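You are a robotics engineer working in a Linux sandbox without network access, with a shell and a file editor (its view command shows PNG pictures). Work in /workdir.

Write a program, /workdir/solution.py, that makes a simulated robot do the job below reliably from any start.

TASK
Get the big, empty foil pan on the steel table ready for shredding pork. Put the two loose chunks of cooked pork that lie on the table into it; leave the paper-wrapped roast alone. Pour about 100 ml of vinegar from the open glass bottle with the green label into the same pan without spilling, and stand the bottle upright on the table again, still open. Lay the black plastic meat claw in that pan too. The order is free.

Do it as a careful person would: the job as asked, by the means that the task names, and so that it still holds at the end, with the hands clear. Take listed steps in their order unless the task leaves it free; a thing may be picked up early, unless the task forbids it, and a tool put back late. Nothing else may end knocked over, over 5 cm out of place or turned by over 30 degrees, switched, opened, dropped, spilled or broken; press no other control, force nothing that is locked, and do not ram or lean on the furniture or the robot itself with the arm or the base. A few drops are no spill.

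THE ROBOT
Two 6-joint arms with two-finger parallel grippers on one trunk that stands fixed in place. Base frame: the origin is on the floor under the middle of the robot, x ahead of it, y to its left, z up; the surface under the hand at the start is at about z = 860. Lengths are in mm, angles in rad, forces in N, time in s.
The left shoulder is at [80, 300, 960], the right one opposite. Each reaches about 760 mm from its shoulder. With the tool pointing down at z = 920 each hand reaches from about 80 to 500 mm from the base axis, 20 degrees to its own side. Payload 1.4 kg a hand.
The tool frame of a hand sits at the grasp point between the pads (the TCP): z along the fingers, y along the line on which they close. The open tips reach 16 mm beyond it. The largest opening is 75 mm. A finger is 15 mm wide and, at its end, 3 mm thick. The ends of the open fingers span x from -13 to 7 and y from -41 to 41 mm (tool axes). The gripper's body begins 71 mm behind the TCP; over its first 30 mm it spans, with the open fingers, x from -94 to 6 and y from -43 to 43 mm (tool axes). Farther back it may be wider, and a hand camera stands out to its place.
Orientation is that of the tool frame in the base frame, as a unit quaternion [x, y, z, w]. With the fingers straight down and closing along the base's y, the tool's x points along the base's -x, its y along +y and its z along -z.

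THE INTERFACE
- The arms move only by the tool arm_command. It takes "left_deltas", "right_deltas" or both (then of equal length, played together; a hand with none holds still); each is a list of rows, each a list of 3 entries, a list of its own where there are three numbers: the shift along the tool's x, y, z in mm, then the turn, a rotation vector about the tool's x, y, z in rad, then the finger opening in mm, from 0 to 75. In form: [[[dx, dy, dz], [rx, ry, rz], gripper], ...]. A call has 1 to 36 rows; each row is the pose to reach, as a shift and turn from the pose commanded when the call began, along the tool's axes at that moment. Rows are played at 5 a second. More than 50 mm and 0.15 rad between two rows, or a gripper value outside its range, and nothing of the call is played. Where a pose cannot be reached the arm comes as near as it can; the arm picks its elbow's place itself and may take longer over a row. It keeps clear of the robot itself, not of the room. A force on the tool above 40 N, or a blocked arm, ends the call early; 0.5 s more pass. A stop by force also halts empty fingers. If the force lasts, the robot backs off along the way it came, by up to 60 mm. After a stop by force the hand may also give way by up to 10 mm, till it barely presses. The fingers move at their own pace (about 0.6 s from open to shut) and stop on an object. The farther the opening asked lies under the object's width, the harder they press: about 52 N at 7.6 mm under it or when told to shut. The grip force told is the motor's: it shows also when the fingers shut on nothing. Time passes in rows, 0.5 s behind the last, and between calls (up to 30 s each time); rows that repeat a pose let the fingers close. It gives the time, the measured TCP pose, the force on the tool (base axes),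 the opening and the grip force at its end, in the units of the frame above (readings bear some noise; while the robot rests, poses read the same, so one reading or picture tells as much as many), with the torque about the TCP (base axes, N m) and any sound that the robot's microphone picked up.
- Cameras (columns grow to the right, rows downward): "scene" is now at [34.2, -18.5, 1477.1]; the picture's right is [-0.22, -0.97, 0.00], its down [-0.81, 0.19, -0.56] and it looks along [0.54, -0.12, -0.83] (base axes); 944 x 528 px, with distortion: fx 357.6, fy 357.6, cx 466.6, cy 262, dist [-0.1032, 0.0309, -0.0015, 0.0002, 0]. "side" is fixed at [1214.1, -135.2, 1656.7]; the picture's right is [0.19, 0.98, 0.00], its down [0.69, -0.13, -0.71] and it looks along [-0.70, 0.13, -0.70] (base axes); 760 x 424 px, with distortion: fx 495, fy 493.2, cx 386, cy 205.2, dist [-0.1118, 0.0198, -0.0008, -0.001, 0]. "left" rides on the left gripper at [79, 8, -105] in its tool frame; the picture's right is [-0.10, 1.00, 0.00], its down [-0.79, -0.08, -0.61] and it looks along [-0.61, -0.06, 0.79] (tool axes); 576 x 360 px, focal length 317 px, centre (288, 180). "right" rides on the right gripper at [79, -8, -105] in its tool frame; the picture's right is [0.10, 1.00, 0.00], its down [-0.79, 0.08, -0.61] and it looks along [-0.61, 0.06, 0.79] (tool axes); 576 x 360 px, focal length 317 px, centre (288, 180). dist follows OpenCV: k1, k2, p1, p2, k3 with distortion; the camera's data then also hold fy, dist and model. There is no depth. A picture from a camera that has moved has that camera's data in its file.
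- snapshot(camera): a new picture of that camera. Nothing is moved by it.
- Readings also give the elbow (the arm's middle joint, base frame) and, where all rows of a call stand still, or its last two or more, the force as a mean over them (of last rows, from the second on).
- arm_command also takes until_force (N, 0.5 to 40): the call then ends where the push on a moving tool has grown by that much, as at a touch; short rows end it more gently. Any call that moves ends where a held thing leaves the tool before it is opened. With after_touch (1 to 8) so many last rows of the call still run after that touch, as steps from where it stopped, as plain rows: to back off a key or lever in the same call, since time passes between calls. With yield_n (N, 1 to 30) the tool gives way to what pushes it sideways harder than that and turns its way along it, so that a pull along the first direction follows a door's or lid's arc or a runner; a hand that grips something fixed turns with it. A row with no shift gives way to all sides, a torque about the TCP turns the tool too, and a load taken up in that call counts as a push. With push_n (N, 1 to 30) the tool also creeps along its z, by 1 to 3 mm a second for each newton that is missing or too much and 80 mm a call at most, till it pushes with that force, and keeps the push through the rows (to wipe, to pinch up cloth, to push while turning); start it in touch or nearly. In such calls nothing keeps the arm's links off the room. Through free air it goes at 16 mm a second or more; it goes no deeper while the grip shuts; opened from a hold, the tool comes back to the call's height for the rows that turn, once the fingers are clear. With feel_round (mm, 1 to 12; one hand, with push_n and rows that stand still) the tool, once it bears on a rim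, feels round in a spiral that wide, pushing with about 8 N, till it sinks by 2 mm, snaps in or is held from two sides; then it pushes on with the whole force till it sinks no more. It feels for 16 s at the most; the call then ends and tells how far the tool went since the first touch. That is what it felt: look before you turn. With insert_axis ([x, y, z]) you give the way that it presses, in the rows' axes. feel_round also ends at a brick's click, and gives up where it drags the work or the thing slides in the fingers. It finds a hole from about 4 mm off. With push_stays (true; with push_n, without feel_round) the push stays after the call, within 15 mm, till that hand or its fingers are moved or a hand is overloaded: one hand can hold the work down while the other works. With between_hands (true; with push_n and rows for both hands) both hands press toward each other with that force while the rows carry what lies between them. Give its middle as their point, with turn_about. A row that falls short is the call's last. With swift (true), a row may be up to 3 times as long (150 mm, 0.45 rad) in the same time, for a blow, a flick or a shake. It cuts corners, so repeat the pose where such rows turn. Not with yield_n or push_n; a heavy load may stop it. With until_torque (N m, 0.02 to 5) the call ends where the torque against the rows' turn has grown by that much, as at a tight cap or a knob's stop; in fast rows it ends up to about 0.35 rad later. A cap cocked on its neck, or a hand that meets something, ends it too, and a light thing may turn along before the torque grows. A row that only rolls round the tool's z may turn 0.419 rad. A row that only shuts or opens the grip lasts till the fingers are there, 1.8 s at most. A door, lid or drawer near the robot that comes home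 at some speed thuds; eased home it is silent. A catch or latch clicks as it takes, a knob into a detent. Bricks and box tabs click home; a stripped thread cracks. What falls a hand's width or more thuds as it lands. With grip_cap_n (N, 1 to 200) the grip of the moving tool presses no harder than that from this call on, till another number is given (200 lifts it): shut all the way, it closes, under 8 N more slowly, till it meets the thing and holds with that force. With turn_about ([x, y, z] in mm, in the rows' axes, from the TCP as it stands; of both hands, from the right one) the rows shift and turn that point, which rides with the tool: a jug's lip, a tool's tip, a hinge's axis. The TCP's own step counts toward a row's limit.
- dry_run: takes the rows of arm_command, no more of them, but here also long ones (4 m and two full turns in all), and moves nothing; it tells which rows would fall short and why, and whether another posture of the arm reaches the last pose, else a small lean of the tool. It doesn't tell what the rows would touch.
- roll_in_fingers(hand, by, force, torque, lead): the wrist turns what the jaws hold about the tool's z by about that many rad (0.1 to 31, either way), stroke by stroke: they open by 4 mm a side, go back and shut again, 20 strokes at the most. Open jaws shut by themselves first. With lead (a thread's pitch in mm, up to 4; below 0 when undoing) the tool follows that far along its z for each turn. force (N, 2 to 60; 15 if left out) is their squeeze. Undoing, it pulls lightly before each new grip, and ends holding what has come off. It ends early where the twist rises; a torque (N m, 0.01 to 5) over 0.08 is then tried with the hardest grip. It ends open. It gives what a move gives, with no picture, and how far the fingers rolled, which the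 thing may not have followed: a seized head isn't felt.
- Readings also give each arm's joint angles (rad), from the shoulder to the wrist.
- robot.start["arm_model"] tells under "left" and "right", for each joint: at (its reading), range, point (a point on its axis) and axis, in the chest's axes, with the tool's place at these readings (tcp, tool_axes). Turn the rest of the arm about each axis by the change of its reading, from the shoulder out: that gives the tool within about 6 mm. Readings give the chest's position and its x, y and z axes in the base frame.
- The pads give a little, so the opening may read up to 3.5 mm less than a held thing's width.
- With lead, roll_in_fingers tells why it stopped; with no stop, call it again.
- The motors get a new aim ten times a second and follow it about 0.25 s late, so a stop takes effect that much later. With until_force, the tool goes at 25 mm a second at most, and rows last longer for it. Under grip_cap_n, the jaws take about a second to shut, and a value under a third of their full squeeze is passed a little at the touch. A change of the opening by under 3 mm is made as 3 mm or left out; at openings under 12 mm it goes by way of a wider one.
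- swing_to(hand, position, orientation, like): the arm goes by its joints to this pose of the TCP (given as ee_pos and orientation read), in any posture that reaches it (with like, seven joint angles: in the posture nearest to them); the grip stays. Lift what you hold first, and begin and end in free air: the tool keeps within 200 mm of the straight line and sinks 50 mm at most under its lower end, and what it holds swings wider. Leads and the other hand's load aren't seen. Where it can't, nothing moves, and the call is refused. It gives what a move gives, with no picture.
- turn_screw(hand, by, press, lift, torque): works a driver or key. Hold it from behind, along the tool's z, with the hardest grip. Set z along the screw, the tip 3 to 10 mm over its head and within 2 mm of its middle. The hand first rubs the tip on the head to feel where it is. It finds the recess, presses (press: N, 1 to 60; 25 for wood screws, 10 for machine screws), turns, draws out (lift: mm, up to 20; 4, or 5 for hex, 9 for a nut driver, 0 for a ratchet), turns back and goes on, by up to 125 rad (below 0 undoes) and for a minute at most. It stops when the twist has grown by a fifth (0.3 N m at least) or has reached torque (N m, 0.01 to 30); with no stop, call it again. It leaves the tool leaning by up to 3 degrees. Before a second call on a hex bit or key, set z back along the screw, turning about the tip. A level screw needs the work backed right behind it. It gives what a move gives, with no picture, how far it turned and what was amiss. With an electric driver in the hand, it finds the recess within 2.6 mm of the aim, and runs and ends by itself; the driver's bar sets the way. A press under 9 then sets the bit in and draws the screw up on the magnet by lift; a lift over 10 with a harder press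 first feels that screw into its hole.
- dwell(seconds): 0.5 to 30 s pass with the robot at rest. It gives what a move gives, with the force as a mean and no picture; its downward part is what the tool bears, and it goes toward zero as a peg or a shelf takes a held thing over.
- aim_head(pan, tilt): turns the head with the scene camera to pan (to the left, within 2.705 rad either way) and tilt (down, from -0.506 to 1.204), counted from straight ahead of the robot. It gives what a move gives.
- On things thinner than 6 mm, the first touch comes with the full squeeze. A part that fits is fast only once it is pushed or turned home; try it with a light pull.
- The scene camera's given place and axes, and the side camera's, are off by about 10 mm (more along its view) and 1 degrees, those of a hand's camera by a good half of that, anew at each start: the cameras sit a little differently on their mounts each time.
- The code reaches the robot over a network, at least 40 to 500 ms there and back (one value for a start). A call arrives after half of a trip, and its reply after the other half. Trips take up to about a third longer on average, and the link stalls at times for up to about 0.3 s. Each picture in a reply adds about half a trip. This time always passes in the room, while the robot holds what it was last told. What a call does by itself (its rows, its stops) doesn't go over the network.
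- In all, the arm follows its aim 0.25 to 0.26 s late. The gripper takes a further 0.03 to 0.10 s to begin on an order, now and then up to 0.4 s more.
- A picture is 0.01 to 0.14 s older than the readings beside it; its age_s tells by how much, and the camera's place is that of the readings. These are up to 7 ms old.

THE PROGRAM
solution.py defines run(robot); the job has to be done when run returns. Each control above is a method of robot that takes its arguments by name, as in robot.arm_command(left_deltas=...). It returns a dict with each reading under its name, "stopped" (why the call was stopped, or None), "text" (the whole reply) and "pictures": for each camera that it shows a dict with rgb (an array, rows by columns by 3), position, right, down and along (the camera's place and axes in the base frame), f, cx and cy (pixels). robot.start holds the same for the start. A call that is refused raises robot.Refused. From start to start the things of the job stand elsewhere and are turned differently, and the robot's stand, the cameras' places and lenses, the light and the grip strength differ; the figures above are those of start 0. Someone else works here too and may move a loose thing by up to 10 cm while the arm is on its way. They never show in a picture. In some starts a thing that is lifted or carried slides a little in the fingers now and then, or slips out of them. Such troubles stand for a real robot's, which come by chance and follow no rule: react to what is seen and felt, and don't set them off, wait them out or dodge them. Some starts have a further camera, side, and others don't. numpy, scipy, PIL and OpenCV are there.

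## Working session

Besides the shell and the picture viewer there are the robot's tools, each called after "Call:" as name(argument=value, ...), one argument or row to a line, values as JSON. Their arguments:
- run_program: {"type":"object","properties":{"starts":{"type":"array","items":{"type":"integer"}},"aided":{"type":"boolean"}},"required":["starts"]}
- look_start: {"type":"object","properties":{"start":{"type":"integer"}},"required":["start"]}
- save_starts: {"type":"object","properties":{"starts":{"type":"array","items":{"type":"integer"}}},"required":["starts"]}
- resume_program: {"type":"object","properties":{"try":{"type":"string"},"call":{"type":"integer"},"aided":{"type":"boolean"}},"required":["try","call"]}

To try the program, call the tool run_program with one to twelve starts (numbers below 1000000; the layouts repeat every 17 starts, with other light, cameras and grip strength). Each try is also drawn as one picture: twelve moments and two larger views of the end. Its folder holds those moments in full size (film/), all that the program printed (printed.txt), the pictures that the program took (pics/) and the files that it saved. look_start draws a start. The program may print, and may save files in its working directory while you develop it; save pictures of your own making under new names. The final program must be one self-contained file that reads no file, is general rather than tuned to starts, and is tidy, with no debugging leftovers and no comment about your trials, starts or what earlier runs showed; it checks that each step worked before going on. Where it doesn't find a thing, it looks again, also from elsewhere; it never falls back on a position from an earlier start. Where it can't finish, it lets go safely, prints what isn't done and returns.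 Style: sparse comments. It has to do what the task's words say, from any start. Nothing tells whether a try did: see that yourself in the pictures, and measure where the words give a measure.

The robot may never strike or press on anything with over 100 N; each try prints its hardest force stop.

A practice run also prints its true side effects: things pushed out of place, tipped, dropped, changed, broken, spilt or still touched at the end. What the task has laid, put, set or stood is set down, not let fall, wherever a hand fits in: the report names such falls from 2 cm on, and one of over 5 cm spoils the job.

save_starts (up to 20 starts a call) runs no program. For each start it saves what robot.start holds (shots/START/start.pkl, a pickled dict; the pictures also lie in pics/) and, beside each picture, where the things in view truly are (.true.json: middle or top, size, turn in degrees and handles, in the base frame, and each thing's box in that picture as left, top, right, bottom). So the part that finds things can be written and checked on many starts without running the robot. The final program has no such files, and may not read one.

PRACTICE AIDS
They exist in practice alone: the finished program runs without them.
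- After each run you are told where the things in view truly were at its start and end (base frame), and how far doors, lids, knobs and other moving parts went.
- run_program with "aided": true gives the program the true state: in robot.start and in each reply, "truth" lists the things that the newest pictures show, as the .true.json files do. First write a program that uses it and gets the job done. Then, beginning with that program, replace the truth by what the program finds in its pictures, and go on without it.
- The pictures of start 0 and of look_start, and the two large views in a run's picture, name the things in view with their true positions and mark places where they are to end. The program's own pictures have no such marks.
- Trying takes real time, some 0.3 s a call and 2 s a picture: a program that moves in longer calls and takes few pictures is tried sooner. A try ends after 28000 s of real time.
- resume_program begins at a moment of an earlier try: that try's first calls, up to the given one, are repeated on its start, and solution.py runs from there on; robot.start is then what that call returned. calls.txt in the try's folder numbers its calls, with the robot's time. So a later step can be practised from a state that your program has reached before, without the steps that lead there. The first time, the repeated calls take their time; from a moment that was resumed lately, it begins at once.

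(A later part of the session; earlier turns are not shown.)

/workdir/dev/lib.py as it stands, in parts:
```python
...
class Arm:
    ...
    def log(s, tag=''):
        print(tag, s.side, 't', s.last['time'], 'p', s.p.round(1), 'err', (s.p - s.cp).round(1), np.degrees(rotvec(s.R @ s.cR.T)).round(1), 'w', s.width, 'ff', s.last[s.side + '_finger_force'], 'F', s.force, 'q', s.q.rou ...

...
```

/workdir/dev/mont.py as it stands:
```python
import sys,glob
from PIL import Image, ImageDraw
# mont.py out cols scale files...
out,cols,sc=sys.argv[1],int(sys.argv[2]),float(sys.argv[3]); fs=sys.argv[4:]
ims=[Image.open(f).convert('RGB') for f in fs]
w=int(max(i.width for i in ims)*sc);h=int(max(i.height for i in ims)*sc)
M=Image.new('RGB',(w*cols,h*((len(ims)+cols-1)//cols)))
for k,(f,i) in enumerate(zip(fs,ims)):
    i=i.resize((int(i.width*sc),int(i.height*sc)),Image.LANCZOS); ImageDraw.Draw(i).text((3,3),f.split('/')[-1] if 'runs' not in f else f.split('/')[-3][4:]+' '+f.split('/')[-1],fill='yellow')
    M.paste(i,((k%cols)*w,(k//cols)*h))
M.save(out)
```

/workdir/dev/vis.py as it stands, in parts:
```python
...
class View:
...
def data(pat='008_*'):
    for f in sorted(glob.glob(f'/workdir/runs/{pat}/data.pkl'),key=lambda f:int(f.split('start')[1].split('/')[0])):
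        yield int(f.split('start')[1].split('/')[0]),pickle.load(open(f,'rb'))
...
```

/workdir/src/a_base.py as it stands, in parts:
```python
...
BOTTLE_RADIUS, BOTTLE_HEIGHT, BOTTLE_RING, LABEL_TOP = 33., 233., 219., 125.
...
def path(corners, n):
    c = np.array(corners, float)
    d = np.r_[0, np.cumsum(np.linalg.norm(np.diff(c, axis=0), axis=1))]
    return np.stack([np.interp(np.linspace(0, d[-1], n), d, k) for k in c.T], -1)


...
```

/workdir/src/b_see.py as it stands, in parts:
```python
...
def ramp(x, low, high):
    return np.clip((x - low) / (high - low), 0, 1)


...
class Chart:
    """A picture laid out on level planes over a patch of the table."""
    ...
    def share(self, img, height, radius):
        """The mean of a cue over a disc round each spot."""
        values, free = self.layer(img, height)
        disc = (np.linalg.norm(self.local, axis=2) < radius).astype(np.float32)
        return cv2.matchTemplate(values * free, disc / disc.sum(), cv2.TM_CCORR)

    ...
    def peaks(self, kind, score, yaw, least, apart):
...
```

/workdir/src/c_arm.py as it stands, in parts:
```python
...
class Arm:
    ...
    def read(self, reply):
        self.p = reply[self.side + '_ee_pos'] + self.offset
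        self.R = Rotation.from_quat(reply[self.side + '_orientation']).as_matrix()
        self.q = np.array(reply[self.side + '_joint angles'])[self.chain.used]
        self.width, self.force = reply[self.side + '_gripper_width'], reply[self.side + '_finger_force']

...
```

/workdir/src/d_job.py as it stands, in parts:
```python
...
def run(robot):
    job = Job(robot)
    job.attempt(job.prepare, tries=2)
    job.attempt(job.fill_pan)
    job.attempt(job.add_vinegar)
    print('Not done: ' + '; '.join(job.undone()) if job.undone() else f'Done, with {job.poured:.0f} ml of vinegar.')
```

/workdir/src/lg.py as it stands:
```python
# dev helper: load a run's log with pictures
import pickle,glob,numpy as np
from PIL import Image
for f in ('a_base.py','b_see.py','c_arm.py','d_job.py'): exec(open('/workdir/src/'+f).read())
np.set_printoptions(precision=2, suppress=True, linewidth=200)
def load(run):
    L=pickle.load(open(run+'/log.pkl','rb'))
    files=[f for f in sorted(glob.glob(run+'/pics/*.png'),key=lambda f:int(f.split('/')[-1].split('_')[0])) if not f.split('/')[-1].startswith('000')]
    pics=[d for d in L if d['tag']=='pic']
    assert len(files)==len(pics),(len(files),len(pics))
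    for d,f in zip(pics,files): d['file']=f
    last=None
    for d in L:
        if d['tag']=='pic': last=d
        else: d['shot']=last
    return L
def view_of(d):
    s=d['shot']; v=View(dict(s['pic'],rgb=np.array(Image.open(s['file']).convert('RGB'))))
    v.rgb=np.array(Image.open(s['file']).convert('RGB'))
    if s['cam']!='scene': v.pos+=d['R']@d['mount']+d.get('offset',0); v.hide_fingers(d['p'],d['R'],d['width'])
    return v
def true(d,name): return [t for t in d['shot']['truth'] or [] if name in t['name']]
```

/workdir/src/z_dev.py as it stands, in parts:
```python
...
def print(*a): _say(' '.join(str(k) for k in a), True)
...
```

View /tmp/m.png

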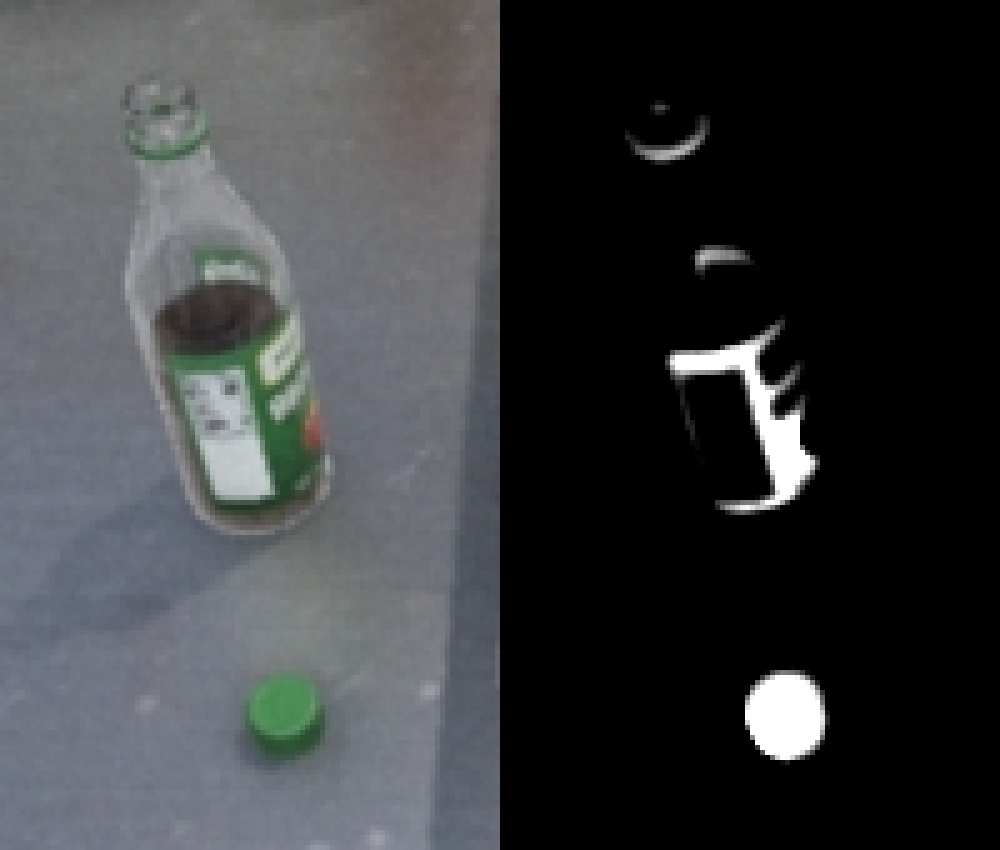

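```bash
cd /workdir/src; cat ../dev/vis.py | head -40; cat > t35.py <<'E'
exec(open('lg.py').read())
import sys,os; sys.path.insert(0,'../dev')
from vis import data
def note(*a,**k): pass
def allviews():
    for s,T in data():
        yield 'shot%s'%s, View(T['scene']['pic']), T['scene']['truth']
    for r in sorted(glob.glob('../runs/0*')):
        if not os.path.exists(r+'/log.pkl'): continue
        try: L=load(r)
        except Exception as e: continue
        S=[d for d in L if d['tag']=='survey' and d['shot'] and d['shot']['cam']=='scene' and d['shot']['truth']]
        for d in S[:1]+S[-1:]:
            yield r[8:]+'#%d'%d['n'], view_of(d), d['shot']['truth']
if __name__=='__main__':
    out=[]
    for name,v,tr in allviews():
        b=[t for t in tr if t['name']=='condiment bottle' and abs(t['size'][2]-233)<8]
        if not b: continue
        out.append((name,v,np.array(b[0]['centre']),[t['centre'] for t in tr if t['name']=='lid']))
    for o in out:
        v=o[1]
        for k in ('log','grey','green','brown','free'): setattr(v,k,getattr(v,k).astype(np.float32))
        v.rgb=None; v.brown=None
    pickle.dump([(n,v.__dict__,b,l) for n,v,b,l in out],open('/tmp/bv.pkl','wb')); print(len(out))
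E
df -h /tmp | tail -1; free -g | head -2; time python t35.py
```

```text
from lib import *
import glob
TABLE=860.
class View:
    def __init__(s, pic):
        s.rgb = np.asarray(pic['rgb']); s.pos = np.array(pic['position'], float)
        s.axes = np.array([pic['right'], pic['down'], pic['along']], float)
        s.K = np.array([[pic['f'], 0, pic['cx']], [0, pic.get('fy', pic['f']), pic['cy']], [0, 0, 1.]])
        s.dist = np.array(pic.get('dist', np.zeros(5)), float)
    def pixels(s, P):
        c = (np.asarray(P, float) - s.pos) @ s.axes.T
        z = np.maximum(c[..., 2], 1.); x, y = c[..., 0] / z, c[..., 1] / z
        r = np.minimum(x * x + y * y, 4); k1, k2, p1, p2, k3 = s.dist
        x, y = x * k + 2 * p1 * x * y + p2 * (r + 2 * x * x), y * k + p1 * (r + 2 * y * y) + 2 * p2 * x * y
        return np.stack([x * s.K[0, 0] + s.K[0, 2], y * s.K[1, 1] + s.K[1, 2]], -1)
    def rays(s, uv):
        n = cv2.undistortPoints(np.array(uv, float).reshape(-1, 1, 2), s.K, s.dist)[:, 0]
        return np.c_[n, np.ones(len(n))] @ s.axes
    def plane(s, img, z, lo, hi, res):
        X, Y = np.meshgrid(np.arange(lo[0], hi[0], res), np.arange(lo[1], hi[1], res), indexing='ij')
        uv = s.pixels(np.dstack([X, Y, X * 0 + z])).astype(np.float32)
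        return cv2.remap(img, uv, None, cv2.INTER_LINEAR)
def data(pat='008_*'):
    for f in sorted(glob.glob(f'/workdir/runs/{pat}/data.pkl'),key=lambda f:int(f.split('start')[1].split('/')[0])):
        yield int(f.split('start')[1].split('/')[0]),pickle.load(open(f,'rb'))
def sheet(ims,cols,out='/tmp/a.png'):
    h=max(i.shape[0] for i in ims);w=max(i.shape[1] for i in ims)
    M=np.zeros((h*((len(ims)+cols-1)//cols),w*cols,3),np.uint8)
    for k,i in enumerate(ims):
        if i.ndim==2: i=np.dstack([i]*3)
        M[(k//cols)*h:(k//cols)*h+i.shape[0],(k%cols)*w:(k%cols)*w+i.shape[1]]=i
    cv2.imwrite(out,M[...,::-1])
def sample(img, uv):
    m = np.ascontiguousarray(uv.reshape(-1, uv.shape[-2], 2), np.float32)
    out = cv2.remap(img, m, None, cv2.INTER_LINEAR, borderMode=cv2.BORDER_REPLICATE)
    return out.reshape(uv.shape[:-1] + img.shape[2:])
def climb(score, x, spread, rounds=10, n=300):
    rng = np.random.default_rng(0)
    best = x = np.array(x, float); spread = np.array(spread, float)
/dev/vda        252G  3.3G   78G   5% /
               total        used        free      shared  buff/cache   available
Mem:               3           0           3           0           0           3
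104
real	0m12.910s
user	0m10.275s
sys	0m2.659s
```

```bash
cd /workdir/src; ls ../shots | wc -l; ls ../shots/17 ../shots/17/pics; cat > t36.py <<'E'
exec(open('lg.py').read())
def note(*a,**k): pass
D=pickle.load(open('/tmp/bv.pkl','rb'))
def feats(view):
    chart = Chart(view, (570,0),(250,600), 80, 3)
    g8=np.clip((view.grey-2)*60,0,255).astype(np.uint8)
    usual=cv2.medianBlur(g8,61)/60+2
    body = np.maximum(ramp(np.ptp(view.log, axis=2), .2, .35), ramp(np.abs(usual - view.grey), .15, .35)).astype(np.float32)
    solid=np.min([chart.share(body,h,26) for h in (10,60,115)],0)
    label = np.min([chart.share(view.green, height, 30) for height in (35, 70, 105)], 0)
    ring = chart.share(view.green, BOTTLE_RING, 20)
    halo = chart.share(view.green, BOTTLE_RING, 75) * (75 / 20) ** 2 - ring
    score = ramp(label, 0, .25) * (.3 + ramp(ring, 0, .4)) * ramp(halo, .8, .3)
    out=[]
    for f in chart.peaks('bottle', score, 0 * score, .1, 100):
        i=np.unravel_index(np.linalg.norm(chart.spots-f.at[:2],axis=2).argmin(),chart.spots.shape[:2])
        out.append((f,label[i],ring[i],halo[i],solid[i]))
    return out
for n,d,b,l in D:
    v=View.__new__(View); v.__dict__=d
    s=n.ljust(22)
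    for f,*x in feats(v):
        e=f.at[:2]-b[:2]
        s+=' | %s %4.0f %4.0f s%.2f lab%.2f ring%.2f halo%.2f solid%.2f'%('T' if np.linalg.norm(e)<60 else 'F',*e,f.score,*x)
    print(s)
E
python t36.py
```

```text
37
../shots/17:
pics
start.pkl

../shots/17/pics:
000_left.json
000_left.png
000_left.true.json
000_right.json
000_right.png
000_right.true.json
000_scene.json
000_scene.png
000_scene.true.json
000_side.json
000_side.png
000_side.true.json
shot0                  | T    5    5 s0.70 lab0.25 ring0.16 halo-0.00 solid0.78
shot2                  | T   -7    2 s0.71 lab0.25 ring0.16 halo0.00 solid0.77
shot3                  | T    8    2 s0.77 lab0.25 ring0.19 halo-0.00 solid0.78
shot5                  | T  -10   16 s0.77 lab0.26 ring0.19 halo-0.00 solid0.76
shot7                  | T  -10   -1 s0.71 lab0.25 ring0.17 halo-0.00 solid0.75
shot8                  | T    2   11 s0.75 lab0.25 ring0.18 halo0.00 solid0.78
shot9                  | T   17   13 s0.78 lab0.27 ring0.19 halo-0.00 solid0.74
shot10                 | T  -13   -4 s0.74 lab0.26 ring0.18 halo-0.00 solid0.80
shot12                 | T  -10    0 s0.73 lab0.25 ring0.17 halo0.09 solid0.80 | F -169  -60 s0.56 lab0.19 ring0.41 halo0.51 solid0.04
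shot14                 | T  -31    5 s0.72 lab0.26 ring0.17 halo0.00 solid0.75
shot16                 | T  -10   -7 s0.68 lab0.25 ring0.15 halo0.01 solid0.73
shot29                 | T  -19   -9 s0.69 lab0.26 ring0.15 halo0.03 solid0.80 | F -172  -60 s0.51 lab0.16 ring0.39 halo0.48 solid0.03
009_start0#6           | T    5    5 s0.66 lab0.26 ring0.15 halo-0.00 solid0.76
009_start0#218         | T    3    3 s0.68 lab0.26 ring0.15 halo0.00 solid0.34
010_start12#8          | T  -10    0 s0.74 lab0.25 ring0.17 halo0.09 solid0.80 | F -169  -60 s0.53 lab0.18 ring0.41 halo0.52 solid0.05
010_start12#182        | T  -16   -3 s0.70 lab0.25 ring0.16 halo0.15 solid0.60 | F -169  -60 s0.52 lab0.18 ring0.35 halo0.50 solid0.05 | F  101   39 s0.10 lab0.09 ring0.00 halo-0.00 solid0.10
010_start2#8           | T   -4   -1 s0.76 lab0.25 ring0.18 halo-0.00 solid0.74
010_start2#183         | T  -15   -1 s0.77 lab0.25 ring0.19 halo0.00 solid0.36
010_start3#8           | T    8    2 s0.74 lab0.27 ring0.18 halo-0.00 solid0.78
010_start3#215         | T    4   -1 s0.74 lab0.25 ring0.18 halo0.00 solid0.55
010_start5#8           | T  -10   16 s0.79 lab0.25 ring0.20 halo-0.00 solid0.78
010_start5#80          | T  -10   13 s0.76 lab0.25 ring0.19 halo-0.00 solid0.75
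010_start7#8           | T  -10   -4 s0.74 lab0.26 ring0.18 halo0.00 solid0.79
010_start7#182         | T  -15   -4 s0.71 lab0.25 ring0.16 halo0.01 solid0.32 | F -153  -76 s0.11 lab0.05 ring0.31 halo0.51 solid0.01
010_start9#8           | T   17   13 s0.81 lab0.28 ring0.20 halo-0.00 solid0.74
010_start9#126         | T    6   14 s0.70 lab0.27 ring0.16 halo-0.00 solid0.73
011_start7#8           | T  -10   -4 s0.73 lab0.25 ring0.17 halo0.00 solid0.77
011_start7#8           | T  -10   -4 s0.73 lab0.25 ring0.17 halo0.00 solid0.77
013_start2#8           | T   -4   -1 s0.74 lab0.26 ring0.18 halo-0.00 solid0.78
013_start2#80          | T   -5    0 s0.74 lab0.26 ring0.18 halo0.00 solid0.47
014_start12#8          | T   -7    0 s0.72 lab0.25 ring0.17 halo0.06 solid0.79 | F -169  -60 s0.53 lab0.19 ring0.41 halo0.52 solid0.04
014_start12#271        | T  -16   -5 s0.71 lab0.25 ring0.16 halo0.13 solid0.56 | F -175  -74 s0.46 lab0.19 ring0.33 halo0.52 solid0.09
014_start5#8           | T  -10   16 s0.77 lab0.25 ring0.19 halo-0.00 solid0.77
014_start5#177         | T  -14   12 s0.72 lab0.25 ring0.17 halo0.00 solid0.35
014_start7#8           | T  -10   -4 s0.75 lab0.25 ring0.18 halo0.00 solid0.76
014_start7#175         | T  -11   -5 s0.71 lab0.25 ring0.17 halo0.01 solid0.37
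014_start9#8           | T   17   13 s0.79 lab0.27 ring0.20 halo-0.00 solid0.75
014_start9#394         | T   17   14 s0.77 lab0.26 ring0.19 halo-0.00 solid0.27
015_start0#8           | T    5    5 s0.68 lab0.26 ring0.15 halo-0.00 solid0.76
015_start0#220         | T    1    4 s0.65 lab0.26 ring0.14 halo0.00 solid0.35
015_start12#8          | T  -10    0 s0.70 lab0.25 ring0.16 halo0.09 solid0.80 | F -169  -60 s0.54 lab0.19 ring0.41 halo0.52 solid0.05
015_start12#201        | T  -17   -4 s0.66 lab0.26 ring0.14 halo0.14 solid0.56 | F -173  -58 s0.38 lab0.15 ring0.32 halo0.51 solid0.04
015_start13#8          | T  -13  -20 s0.76 lab0.27 ring0.18 halo-0.00 solid0.73
015_start13#185        | T  -13  -19 s0.76 lab0.26 ring0.19 halo-0.00 solid0.35
015_start9#8           | T   17   13 s0.81 lab0.27 ring0.20 halo-0.00 solid0.74
015_start9#272         | T   17   12 s0.73 lab0.26 ring0.17 halo-0.00 solid0.31
017_start0#8           | T    5    5 s0.64 lab0.25 ring0.14 halo-0.00 solid0.78
017_start0#8           | T    5    5 s0.64 lab0.25 ring0.14 halo-0.00 solid0.78
017_start12#8          | T  -10    0 s0.71 lab0.25 ring0.16 halo0.09 solid0.80 | F -169  -60 s0.53 lab0.19 ring0.41 halo0.52 solid0.05
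017_start12#8          | T  -10    0 s0.71 lab0.25 ring0.16 halo0.09 solid0.80 | F -169  -60 s0.53 lab0.19 ring0.41 halo0.52 solid0.05
017_start5#8           | T  -10   16 s0.77 lab0.25 ring0.19 halo-0.00 solid0.77
017_start5#8           | T  -10   16 s0.77 lab0.25 ring0.19 halo-0.00 solid0.77
018_start0#8           | T    5    5 s0.69 lab0.25 ring0.16 halo-0.00 solid0.77
018_start0#183         | T    1    4 s0.68 lab0.26 ring0.15 halo0.00 solid0.32
018_start1#8           | T  -10   -1 s0.72 lab0.25 ring0.17 halo0.00 solid0.76
018_start1#189         | T  -11   -5 s0.71 lab0.26 ring0.16 halo0.01 solid0.35 | F -146  -80 s0.13 lab0.09 ring0.36 halo0.65 solid0.00
018_start12#8          | T  -10    0 s0.70 lab0.25 ring0.16 halo0.09 solid0.80 | F -169  -60 s0.55 lab0.19 ring0.41 halo0.52 solid0.05
018_start12#184        | T  -16   -5 s0.67 lab0.26 ring0.15 halo0.13 solid0.59 | F -169  -62 s0.59 lab0.19 ring0.37 halo0.48 solid0.04
018_start2#8           | T   -4   -1 s0.75 lab0.25 ring0.18 halo-0.00 solid0.77
018_start2#189         | T   -6   -3 s0.76 lab0.25 ring0.18 halo0.01 solid0.40
018_start3#8           | T    8    2 s0.75 lab0.26 ring0.18 halo-0.00 solid0.77
018_start3#197         | T    0   -2 s0.71 lab0.25 ring0.16 halo0.01 solid0.57
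018_start9#8           | T   17   13 s0.81 lab0.27 ring0.20 halo-0.00 solid0.75
018_start9#389         | T   18   10 s0.75 lab0.26 ring0.18 halo-0.00 solid0.32 | F -198   -5 s0.19 lab0.16 ring0.00 halo0.00 solid0.01
019_start12#8          | T  -10    0 s0.69 lab0.25 ring0.16 halo0.09 solid0.80 | F -169  -60 s0.56 lab0.19 ring0.41 halo0.51 solid0.05
019_start12#223        | T  -14   -5 s0.67 lab0.26 ring0.15 halo0.14 solid0.50 | F -167  -62 s0.54 lab0.19 ring0.35 halo0.49 solid0.04 | F  100   40 s0.10 lab0.08 ring-0.00 halo-0.00 solid0.10
019_start13#8          | T  -13  -20 s0.75 lab0.26 ring0.18 halo-0.00 solid0.72
019_start13#178        | T  -12  -22 s0.77 lab0.26 ring0.19 halo-0.00 solid0.36
019_start2#8           | T   -4   -1 s0.76 lab0.25 ring0.18 halo-0.00 solid0.77
019_start2#180         | T   -9    0 s0.73 lab0.25 ring0.17 halo0.01 solid0.47
019_start3#8           | T    8    2 s0.72 lab0.27 ring0.17 halo-0.00 solid0.76
019_start3#171         | T    2   -2 s0.72 lab0.25 ring0.17 halo0.01 solid0.51
020_start11#8          | T  -37  -10 s0.73 lab0.26 ring0.17 halo0.05 solid0.75
020_start11#162        | T  -40   -8 s0.69 lab0.25 ring0.16 halo0.06 solid0.34
020_start15#8          | T  -19  -16 s0.73 lab0.25 ring0.17 halo0.01 solid0.77
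020_start15#217        | T  -24  -18 s0.71 lab0.26 ring0.16 halo0.04 solid0.40
020_start22#8          | T  -19  -11 s0.75 lab0.27 ring0.18 halo-0.00 solid0.80
020_start22#170        | T  -19  -12 s0.75 lab0.26 ring0.18 halo-0.00 solid0.35
020_start26#8          | T  -13  -17 s0.69 lab0.25 ring0.15 halo-0.00 solid0.74
020_start26#179        | T  -13  -17 s0.66 lab0.25 ring0.14 halo-0.00 solid0.73
020_start3#8           | T    8    2 s0.73 lab0.26 ring0.17 halo-0.00 solid0.76
020_start3#187         | T    2    1 s0.71 lab0.25 ring0.16 halo0.00 solid0.49
020_start4#8           | T   26   41 s0.90 lab0.26 ring0.24 halo-0.00 solid0.77
020_start4#171         | T   28   40 s0.94 lab0.26 ring0.25 halo-0.00 solid0.73
020_start46#8          | T  -10    3 s0.79 lab0.24 ring0.21 halo0.04 solid0.82 | F -169  -57 s0.46 lab0.18 ring0.43 halo0.56 solid0.04
020_start46#162        | T  -11    1 s0.76 lab0.24 ring0.20 halo0.09 solid0.61 | F -170  -56 s0.49 lab0.18 ring0.43 halo0.54 solid0.04 | F  100   31 s0.11 lab0.09 ring-0.00 halo-0.00 solid0.16
020_start6#8           | T   -7   17 s0.73 lab0.26 ring0.17 halo0.00 solid0.75
020_start6#177         | T   -6   20 s0.74 lab0.25 ring0.18 halo0.00 solid0.74
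021_start200#8         | T  -19  -26 s0.71 lab0.31 ring0.17 halo-0.00 solid0.60
021_start200#171       | T  -16  -24 s0.72 lab0.29 ring0.17 halo-0.00 solid0.39
021_start201#8         | T   -4  -16 s0.78 lab0.25 ring0.19 halo-0.00 solid0.81
021_start201#238       | T   -5  -12 s0.77 lab0.25 ring0.19 halo-0.00 solid0.82
021_start202#8         | T   -4  -16 s0.78 lab0.25 ring0.19 halo-0.00 solid0.78
021_start202#170       | T   -1  -18 s0.79 lab0.25 ring0.20 halo0.00 solid0.72
021_start203#8         | T   -4   -1 s0.80 lab0.26 ring0.20 halo-0.00 solid0.79
021_start203#192       | T   -3   -4 s0.82 lab0.26 ring0.21 halo-0.00 solid0.25
021_start39#8          | T   23    7 s0.90 lab0.30 ring0.24 halo-0.00 solid0.82
021_start39#181        | T   26    6 s0.88 lab0.29 ring0.23 halo-0.00 solid0.46
021_start43#8          | T  -10    4 s0.84 lab0.26 ring0.21 halo-0.00 solid0.78
021_start43#224        | T   -9    2 s0.83 lab0.26 ring0.21 halo-0.00 solid0.30
021_start63#8          | F -184  -66 s0.74 lab0.18 ring0.35 halo0.36 solid0.05 | T  -43  -21 s0.51 lab0.25 ring0.09 halo0.06 solid0.59
021_start63#191        | F -184  -66 s0.73 lab0.18 ring0.35 halo0.37 solid0.04 | T  -43  -21 s0.51 lab0.26 ring0.08 halo0.06 solid0.59
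021_start9#8           | T   17   13 s0.81 lab0.27 ring0.20 halo-0.00 solid0.75
021_start9#187         | T   17   11 s0.79 lab0.25 ring0.19 halo-0.00 solid0.30
```

```bash
cd /workdir/src; cat t32.py; python t32.py 021; sed -n 1,55p ../runs/021_start39/notes.txt | cut -c1-230
```

```text
exec(open('lg.py').read())
import sys
for r in sorted(glob.glob('../runs/'+sys.argv[1]+'_*')):
    L=load(r); s=r[8:]+':'
    for d in L:
        if d['tag']=='pick': s+='\n   '+d['a'][0][0]
        if d['tag']=='down': s+=' off%.0f down%s'%(d['offset'][2],(d['p']-d['goal'][0]).round().astype(int))
        if d['tag']=='shut':
            s+=' w%.0f'%d['width']
        if d['tag']=='placed':
            s+=' placed%s'%((d['p']-d['goal'][0]).round().astype(int)); pl=d
        if d['tag']=='open' and d['shot']['truth']:
            for e in (pl,d):
                T=[t for t in e['shot']['truth'] if 'pork' in t['name'] or 'claw' in t['name']]
                t=min(T,key=lambda t:np.linalg.norm(np.array((t.get('handles') or [t['centre']])[0][:2])-d['goal'][0][:2]))
                s+=' z%d t%d'%(t['centre'][2],t['tilt'])
            pan=true(d,'pan')[0]; c=np.array((t.get('handles') or [t['centre']])[0][:2])
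            s+=' err%s in pan %s pan%s'%((c-d['goal'][0][:2]).round().astype(int),(c-pan['centre'][:2]).astype(int),pan['centre'][:2])
    print(s)
021_start200:
   claw off0 down[0 0 7] w21 placed[1 3 3] z883 t9 z875 t0 err[13 -4] in pan [-24  -8] pan[633.0, 92.0]
   pork off0 down[1 0 2] w54 placed[2 4 2] z898 t16 z891 t0 err[-2  2] in pan [-168   48] pan[631.0, 91.0]
   pork off0 down[ 0 -1  0] w54 placed[-1 -1  3] z898 t25 z889 t0 err[ 16 -15] in pan [-103  -54] pan[631.0, 91.0]
021_start201:
   claw off5 down[ 0 -1  5] w21 placed[9 5 6] z875 t0 z875 t0 err[8 4] in pan [-47 -18] pan[627.0, -9.0]
   pork off5 down[2 0 1] w55
   pork off5 down[0 2 0] w56 placed[-2  0 -2] z898 t16 z889 t0 err[13  4] in pan [-141  -52] pan[626.0, -10.0]
   pork off5 down[ 0 -1 -1] w58 placed[1 2 6] z896 t13 z891 t0 err[2 0] in pan [-140   28] pan[626.0, -10.0]
021_start202:
   claw off2 down[-1  0  5] w21 placed[1 0 3] z876 t1 z875 t0 err[ 2 -2] in pan [-53 -31] pan[630.0, -9.0]
   pork off2 down[ 1 -1  2] w56 placed[-2 -4  0] z897 t12 z889 t0 err[16  1] in pan [-136  -63] pan[629.0, -9.0]
   pork off2 down[1 1 0] w54 placed[-1 -2  4] z893 t5 z891 t0 err[1 3] in pan [-139   11] pan[629.0, -9.0]
021_start203:
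   claw off-6 down[5 0 5] w21 placed[ 1 -1  5] z875 t0 z875 t0 err[  0 -16] in pan [-63 -31] pan[628.0, -10.0]
   pork off-6 down[-1 -1 -1] w57 placed[0 1 3] z889 t0 z889 t0 err[14 -5] in pan [-136  -57] pan[628.0, -10.0]
   pork off-6 down[ 0 -1 -1] w54 placed[-2  2 12] z894 t8 z891 t0 err[ 5 -6] in pan [-146   27] pan[628.0, -10.0]
021_start39:
   claw off5 down[3 0 8] w21 placed[3 2 1] z888 t14 z875 t0 err[10 -1] in pan [-27   4] pan[631.0, 92.0]
   pork off5 down[ 1 -1  1] w57 placed[-1  2 27] z912 t48 z904 t52 err[-6  9] in pan [-137   63] pan[629.0, 90.0]
   pork off5 down[1 1 0] w55 placed[-2  1  5] z894 t11 z888 t0 err[12  3] in pan [-122  -37] pan[625.0, 88.0]
021_start43:
   claw off-3 down[-2  0  6] w21 placed[3 3 5] z875 t0 z875 t0 err[ 13 -11] in pan [-62  -2] pan[630.0, 90.0]
   pork off-3 down[0 0 0] w53 placed[-3  1  4] z899 t14 z891 t0 err[ 0 -5] in pan [-171   49] pan[627.0, 88.0]
   pork off-3 down[3 1 2] w57 placed[0 1 6] z892 t8 z889 t0 err[15 -5] in pan [-156  -48] pan[627.0, 88.0]
021_start63:
   claw off2 down[1 0 2] w21 placed[ 2 -1  4] z875 t1 z875 t0 err[ 1 -5] in pan [-53 -19] pan[626.0, -110.0]
   pork off2 down[-1  0 -2] w53 placed[-3  1  3] z892 t3 z891 t0 err[-4  0] in pan [-182  -50] pan[626.0, -110.0]
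   pork off2 down[-1  0  0] w56 placed[-3 -3  7] z890 t3 z889 t0 err[-3 13] in pan [-181   59] pan[626.0, -110.0]
021_start9:
   claw off-5 down[-1 -1  4] w21 placed[1 1 3] z887 t13 z875 t0 err[ 13 -10] in pan [-37   5] pan[632.0, 92.0]
   pork off-5 down[-1  0 -1] w53 placed[ 0  2 -1] z896 t12 z891 t0 err[ 3 -5] in pan [-139   48] pan[627.0, 89.0]
   pork off-5 down[-1  0 -1] w57 placed[-2  1 -5] z889 t0 z889 t0 err[ 2 11] in pan [-130  -33] pan[627.0, 89.0]
#8 t12 survey [pan(654,96 y-1 s0.59) pork(455,-280 y6 s0.43) pork(438,-155 y6 s0.43) claw(594,-165 y6 s0.42) bottle(573,387 y0 s0.90)]
#8 t12 plans [[14.400 claw] [15.900 pork] [15.700 pork]]
#8 t12 place 31.708 [claw(522,86 y30 s0.42)]
#8 t12 pick claw(594,-165 y6 s0.42)
#11 t21 height 4.000 0.451
#11 t21 spot claw(594,-165 y6 s0.42) [claw(584,-165 y4 s0.44)] | p[ 572.4 -147.9  993.3] e[-0.2 -0.6  1.9] r[ 0.2 -0.2 -0.1] w44.0 f0 load0.000
#14 t25 height 4.000 0.346
#14 t25 spot claw(584,-165 y4 s0.44) [claw(589,-168 y4 s0.35)] | p[ 563.4 -170.1  925.3] e[-0.1 -0.7 -0.1] r[ 0.1 -0.1 -0.2] w44.0 f0 load0.000
#18 t29 height 4.000 0.341
#18 t29 spot claw(589,-168 y4 s0.35) [claw(589,-166 y4 s0.34)] | p[ 569.1 -171.8  926.1] e[0.6 0.1 1.2] r[ 0.  -0.2 -0. ] w44.0 f0 load0.000
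#22 t35 down  | p[ 592.1 -165.8  886.7] e[3.1 0.4 7.7] r[ 0.3 -1.1  0.1] w44.0 f0 load0.000
#24 t38 shut  | p[ 591.5 -165.3  882.4] e[2.5 0.9 3.4] r[ 0.5 -0.5  0.2] w21.3 f16 load0.000
#26 t43 lifted  | p[ 593.6 -165.  1012.1] e[ 2.1  0.3 -5.3] r[ 0.2 -0.4  0.1] w21.3 f16 load0.150
#28 t44 pan [pan(654,95 y0 s0.60)]
#28 t44 place 79.568 [claw(594,97 y24 s0.34) pork(498,134 y2 s0.43) pork(509,38 y86 s0.43)]
#28 t44 release 0 0 0 [593.85  96.94 887.75]
#30 t54 over pan(654,96 y-1 s0.59) | p[ 596.8   98.8 1024.8] e[3.  1.9 2.1] r[ 1.1 -0.8  0.1] w21.3 f16 load0.150
#35 t60 placed  | p[596.5  98.6 889.8] e[2.7 1.7 1.1] r[ 0.3 -1.  -0. ] w21.3 f16 load0.050
#37 t63 open  | p[599.9 100.  895.8] e[6.1 3.1 7.1] r[ 0.9 -1.9 -0.2] w39.2 f0 load0.050
#42 t73 survey [pan(654,95 y-0 s0.59) pork(438,-155 y6 s0.43) pork(455,-280 y6 s0.43) claw(654,114 y24 s0.36) bottle(573,387 y0 s0.89)]
#42 t73 plans [[15.700 pork] [15.900 pork]]
#42 t73 place 19.424 [pork(497,48 y-4 s0.43)]
#42 t73 pick pork(455,-280 y6 s0.43)
#44 t80 spot pork(455,-280 y6 s0.43) [pork(433,-284 y0 s0.45)] | p[ 408.4 -284.1  998.6] e[-2.9 -0.4 -1.4] r[ 0.1  0.3 -0.5] w75.0 f0 load0.000
#49 t85 spot pork(433,-284 y0 s0.45) [pork(437,-284 y6 s0.44) pork(384,-286 y18 s0.22)] | p[ 408.6 -282.2  940.7] e[-0.2  0.2 -1.3] r[-0.2  0.  -0. ] w75.0 f0 load0.000
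#52 t88 spot pork(437,-284 y6 s0.44) [pork(436,-283 y12 s0.42)] | p[ 412.8 -285.5  941.9] e[ 0.  -0.4 -0.1] r[-0.   0.2  0. ] w75.0 f0 load0.000
#55 t92 down  | p[ 437.7 -283.8  891.2] e[ 1.4 -0.8  1.2] r[ 0.2 -0.2  0.2] w75.0 f0 load0.000
#57 t95 shut  | p[ 437.1 -282.6  889.8] e[ 0.8  0.4 -0.2] r[ 0.3 -0.1  0.2] w56.6 f9 load0.000
#59 t100 lifted  | p[ 436.6 -283.1 1015.9] e[-0.5 -0.5 -8.9] r[0.3 0.8 0.2] w55.2 f9 load0.150
#61 t101 pan [pan(653,95 y-0 s0.58)]
#61 t101 place 44.033 [pork(498,144 y9 s0.42) pork(557,59 y-47 s0.43)]
#61 t101 release 0 0 0 [497.86 143.85 902.87]
#63 t109 over pan(654,95 y-0 s0.59) | p[ 496.4  139.4 1035.9] e[-1.5 -4.5 -2. ] r[0.1 0.3 0.6] w52.9 f11 load0.150
#66 t114 placed  | p[496.8 145.5 930.7] e[-1.1  1.6 26.8] r[ 2.4 -0.6  1.3] w52.9 f11 load0.050
#68 t116 open  | p[497.1 145.4 931. ] e[-0.8  1.5 27.1] r[ 2.4 -0.6  1.1] w71.1 f0 load0.050
#73 t127 survey [pan(648,94 y-1 s0.56) pork(515,150 y0 s0.45) pork(438,-155 y6 s0.43) pork(560,125 y-12 s0.21) claw(651,111 y24 s0.35) bottle(573,387 y0 s0.90)]
#73 t127 plans [[15.700 pork]]
#73 t127 place 21.638 [pork(491,48 y-0 s0.43)]
#73 t127 pick pork(438,-155 y6 s0.43)
#76 t134 spot pork(438,-155 y6 s0.43) [pork(425,-164 y12 s0.40)] | p[ 397.6 -163.2 1001.2] e[2.6 0.5 1.2] r[ 0.3 -0.7 -0.2] w75.0 f0 load0.000
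#80 t138 spot pork(425,-164 y12 s0.40) [pork(424,-166 y3 s0.25)] | p[ 402.8 -175.4  940.4] e[-0.2 -0.6 -1.6] r[-0.1  0.2  0.1] w75.0 f0 load0.000
#84 t142 spot pork(424,-166 y3 s0.25) [pork(424,-164 y5 s0.25)] | p[ 400.3 -173.   941.6] e[-0.7  0.2 -0.4] r[-0.2  0.1 -0.1] w75.0 f0 load0.000
#87 t146 down  | p[ 424.2 -163.5  890.1] e[0.6 0.6 0.1] r[-0.1 -0.5 -0.1] w75.0 f0 load0.000
#89 t149 shut  | p[ 423.3 -163.   888.4] e[-0.3  1.1 -1.6] r[-0.  -0.1  0.2] w54.6 f10 load0.000
#91 t154 lifted  | p[ 422.7 -162.1 1016.3] e[-0.6  0.9 -7.1] r[-0.2  0.5  0.4] w53.2 f10 load0.150
#93 t156 pan [pan(648,94 y-1 s0.53)]
#93 t156 place 22.261 [pork(491,48 y-1 s0.25)]
#93 t156 release 0 0 0 [491.32  48.28 893.34]
#95 t161 over pan(648,94 y-1 s0.56) | p[ 490.1   46.9 1030.1] e[-1.2 -1.4  1.8] r[ 0.1 -0.1  0.7] w53.2 f11 load0.150
#98 t165 placed  | p[489.7  49.7 899.7] e[-1.6  1.4  5.4] r[ 0.1 -0.1  0.6] w53.2 f10 load0.050
#100 t168 open  | p[489.5  49.1 899.5] e[-1.8  0.8  5.2] r[-0.   0.1  0.6] w71.1 f0 load0.050
#105 t178 survey [pan(648,94 y-1 s0.55) pork(515,150 y0 s0.45) pork(510,52 y6 s0.35) pork(560,125 y-12 s0.21) claw(651,111 y24 s0.35) bottle(573,387 y0 s0.90)]
#105 t178 plans []
#109 t187 bottle [557.73 360.15 848.6 ] [ 0.02 -0.    1.  ] 1.530 | p[ 449.8  490.1 1011.2] e[-1.3 -0.5 -1.8] r[-0.6  0.3 -0. ] w75.0 f0 load0.000
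#111 t190 bottle [567.94 365.33 849.07] [-0.   -0.02  1.  ] 1.614 | p[474.8 434.2 966.2] e[ 0.2  2.1 -0.4] r[ 0.1 -0.   0.6] w75.0 f0 load0.000
```

```bash
cd /workdir/src; python - <<'E'
exec(open('lg.py').read())
L=load('../runs/021_start39')
fs=[]
for d in L:
    if d['tag'] in('shut','lifted','over','placed','open','survey') and 56<d['n']<75:
        print(d['tag'],d['n'],d['shot']['file'][-14:],[(t['name'][:9],t['centre'],t['yaw'],t['tilt']) for t in d['shot']['truth'] if 'pork' in t['name'] or 'claw' in t['name'] or 'pan' in t['name']])
        if 'R' in d: print('   z',d['R'][:,2],'y',d['R'][:,1])
        fs.append(d['shot']['file'])
import subprocess
subprocess.run(['python','../dev/mont.py','/tmp/m.png','2','1']+[f for f in fs if 'right' in f])
print(fs)
E
ls ../runs/021_start39/film
```

```text
shut 57 /072_right.png [('piece of ', [436.0, -160.0, 885.0], 0.0, 0), ('big foil ', [629.0, 90.0, 900.0], 0.0, 0), ('piece of ', [433.0, -282.0, 887.0], 5.0, 0), ('meat claw', [646.0, 115.0, 875.0], 25.0, 0)]
   z [ 0.42  0.07 -0.91] y [-0.21  0.98 -0.02]
lifted 59 /074_right.png [('piece of ', [436.0, -160.0, 885.0], 0.0, 0), ('big foil ', [629.0, 90.0, 900.0], 0.0, 0), ('piece of ', [432.0, -283.0, 1011.0], 8.0, 3), ('meat claw', [646.0, 115.0, 875.0], 25.0, 0)]
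   z [ 0.41  0.07 -0.91] y [-0.21  0.98 -0.02]
over 63 /080_scene.png [('piece of ', [436.0, -160.0, 885.0], 0.0, 0), ('big foil ', [629.0, 90.0, 900.0], 0.0, 0), ('piece of ', [494.0, 143.0, 1017.0], -9.0, 57), ('meat claw', [646.0, 115.0, 875.0], 25.0, 0)]
   z [ 0.72  0.37 -0.59] y [-0.22  0.93  0.31]
placed 66 /083_right.png [('piece of ', [436.0, -160.0, 885.0], 0.0, 0), ('big foil ', [629.0, 90.0, 900.0], 0.0, 0), ('piece of ', [493.0, 147.0, 912.0], -1.0, 48), ('meat claw', [646.0, 115.0, 875.0], 25.0, 0)]
   z [ 0.64  0.3  -0.71] y [-0.2   0.95  0.23]
open 68 /086_right.png [('piece of ', [436.0, -160.0, 885.0], 0.0, 0), ('big foil ', [629.0, 90.0, 900.0], 0.0, 0), ('piece of ', [492.0, 153.0, 904.0], -2.0, 52), ('meat claw', [646.0, 115.0, 875.0], 25.0, 0)]
   z [ 0.64  0.3  -0.71] y [-0.19  0.95  0.23]
survey 73 /092_scene.png [('piece of ', [436.0, -160.0, 885.0], 0.0, 0), ('big foil ', [625.0, 88.0, 900.0], 0.0, 0), ('piece of ', [482.0, 140.0, 892.0], 129.0, 90), ('meat claw', [642.0, 113.0, 875.0], 25.0, 0)]
['../runs/021_start39/pics/072_right.png', '../runs/021_start39/pics/074_right.png', '../runs/021_start39/pics/080_scene.png', '../runs/021_start39/pics/083_right.png', '../runs/021_start39/pics/086_right.png', '../runs/021_start39/pics/092_scene.png']
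00_0s.png
01_20s.png
02_45s.png
03_67s.png
04_85s.png
05_102s.png
06_127s.png
07_156s.png
08_187s.png
09_222s.png
10_292s.png
11_338s.png
```

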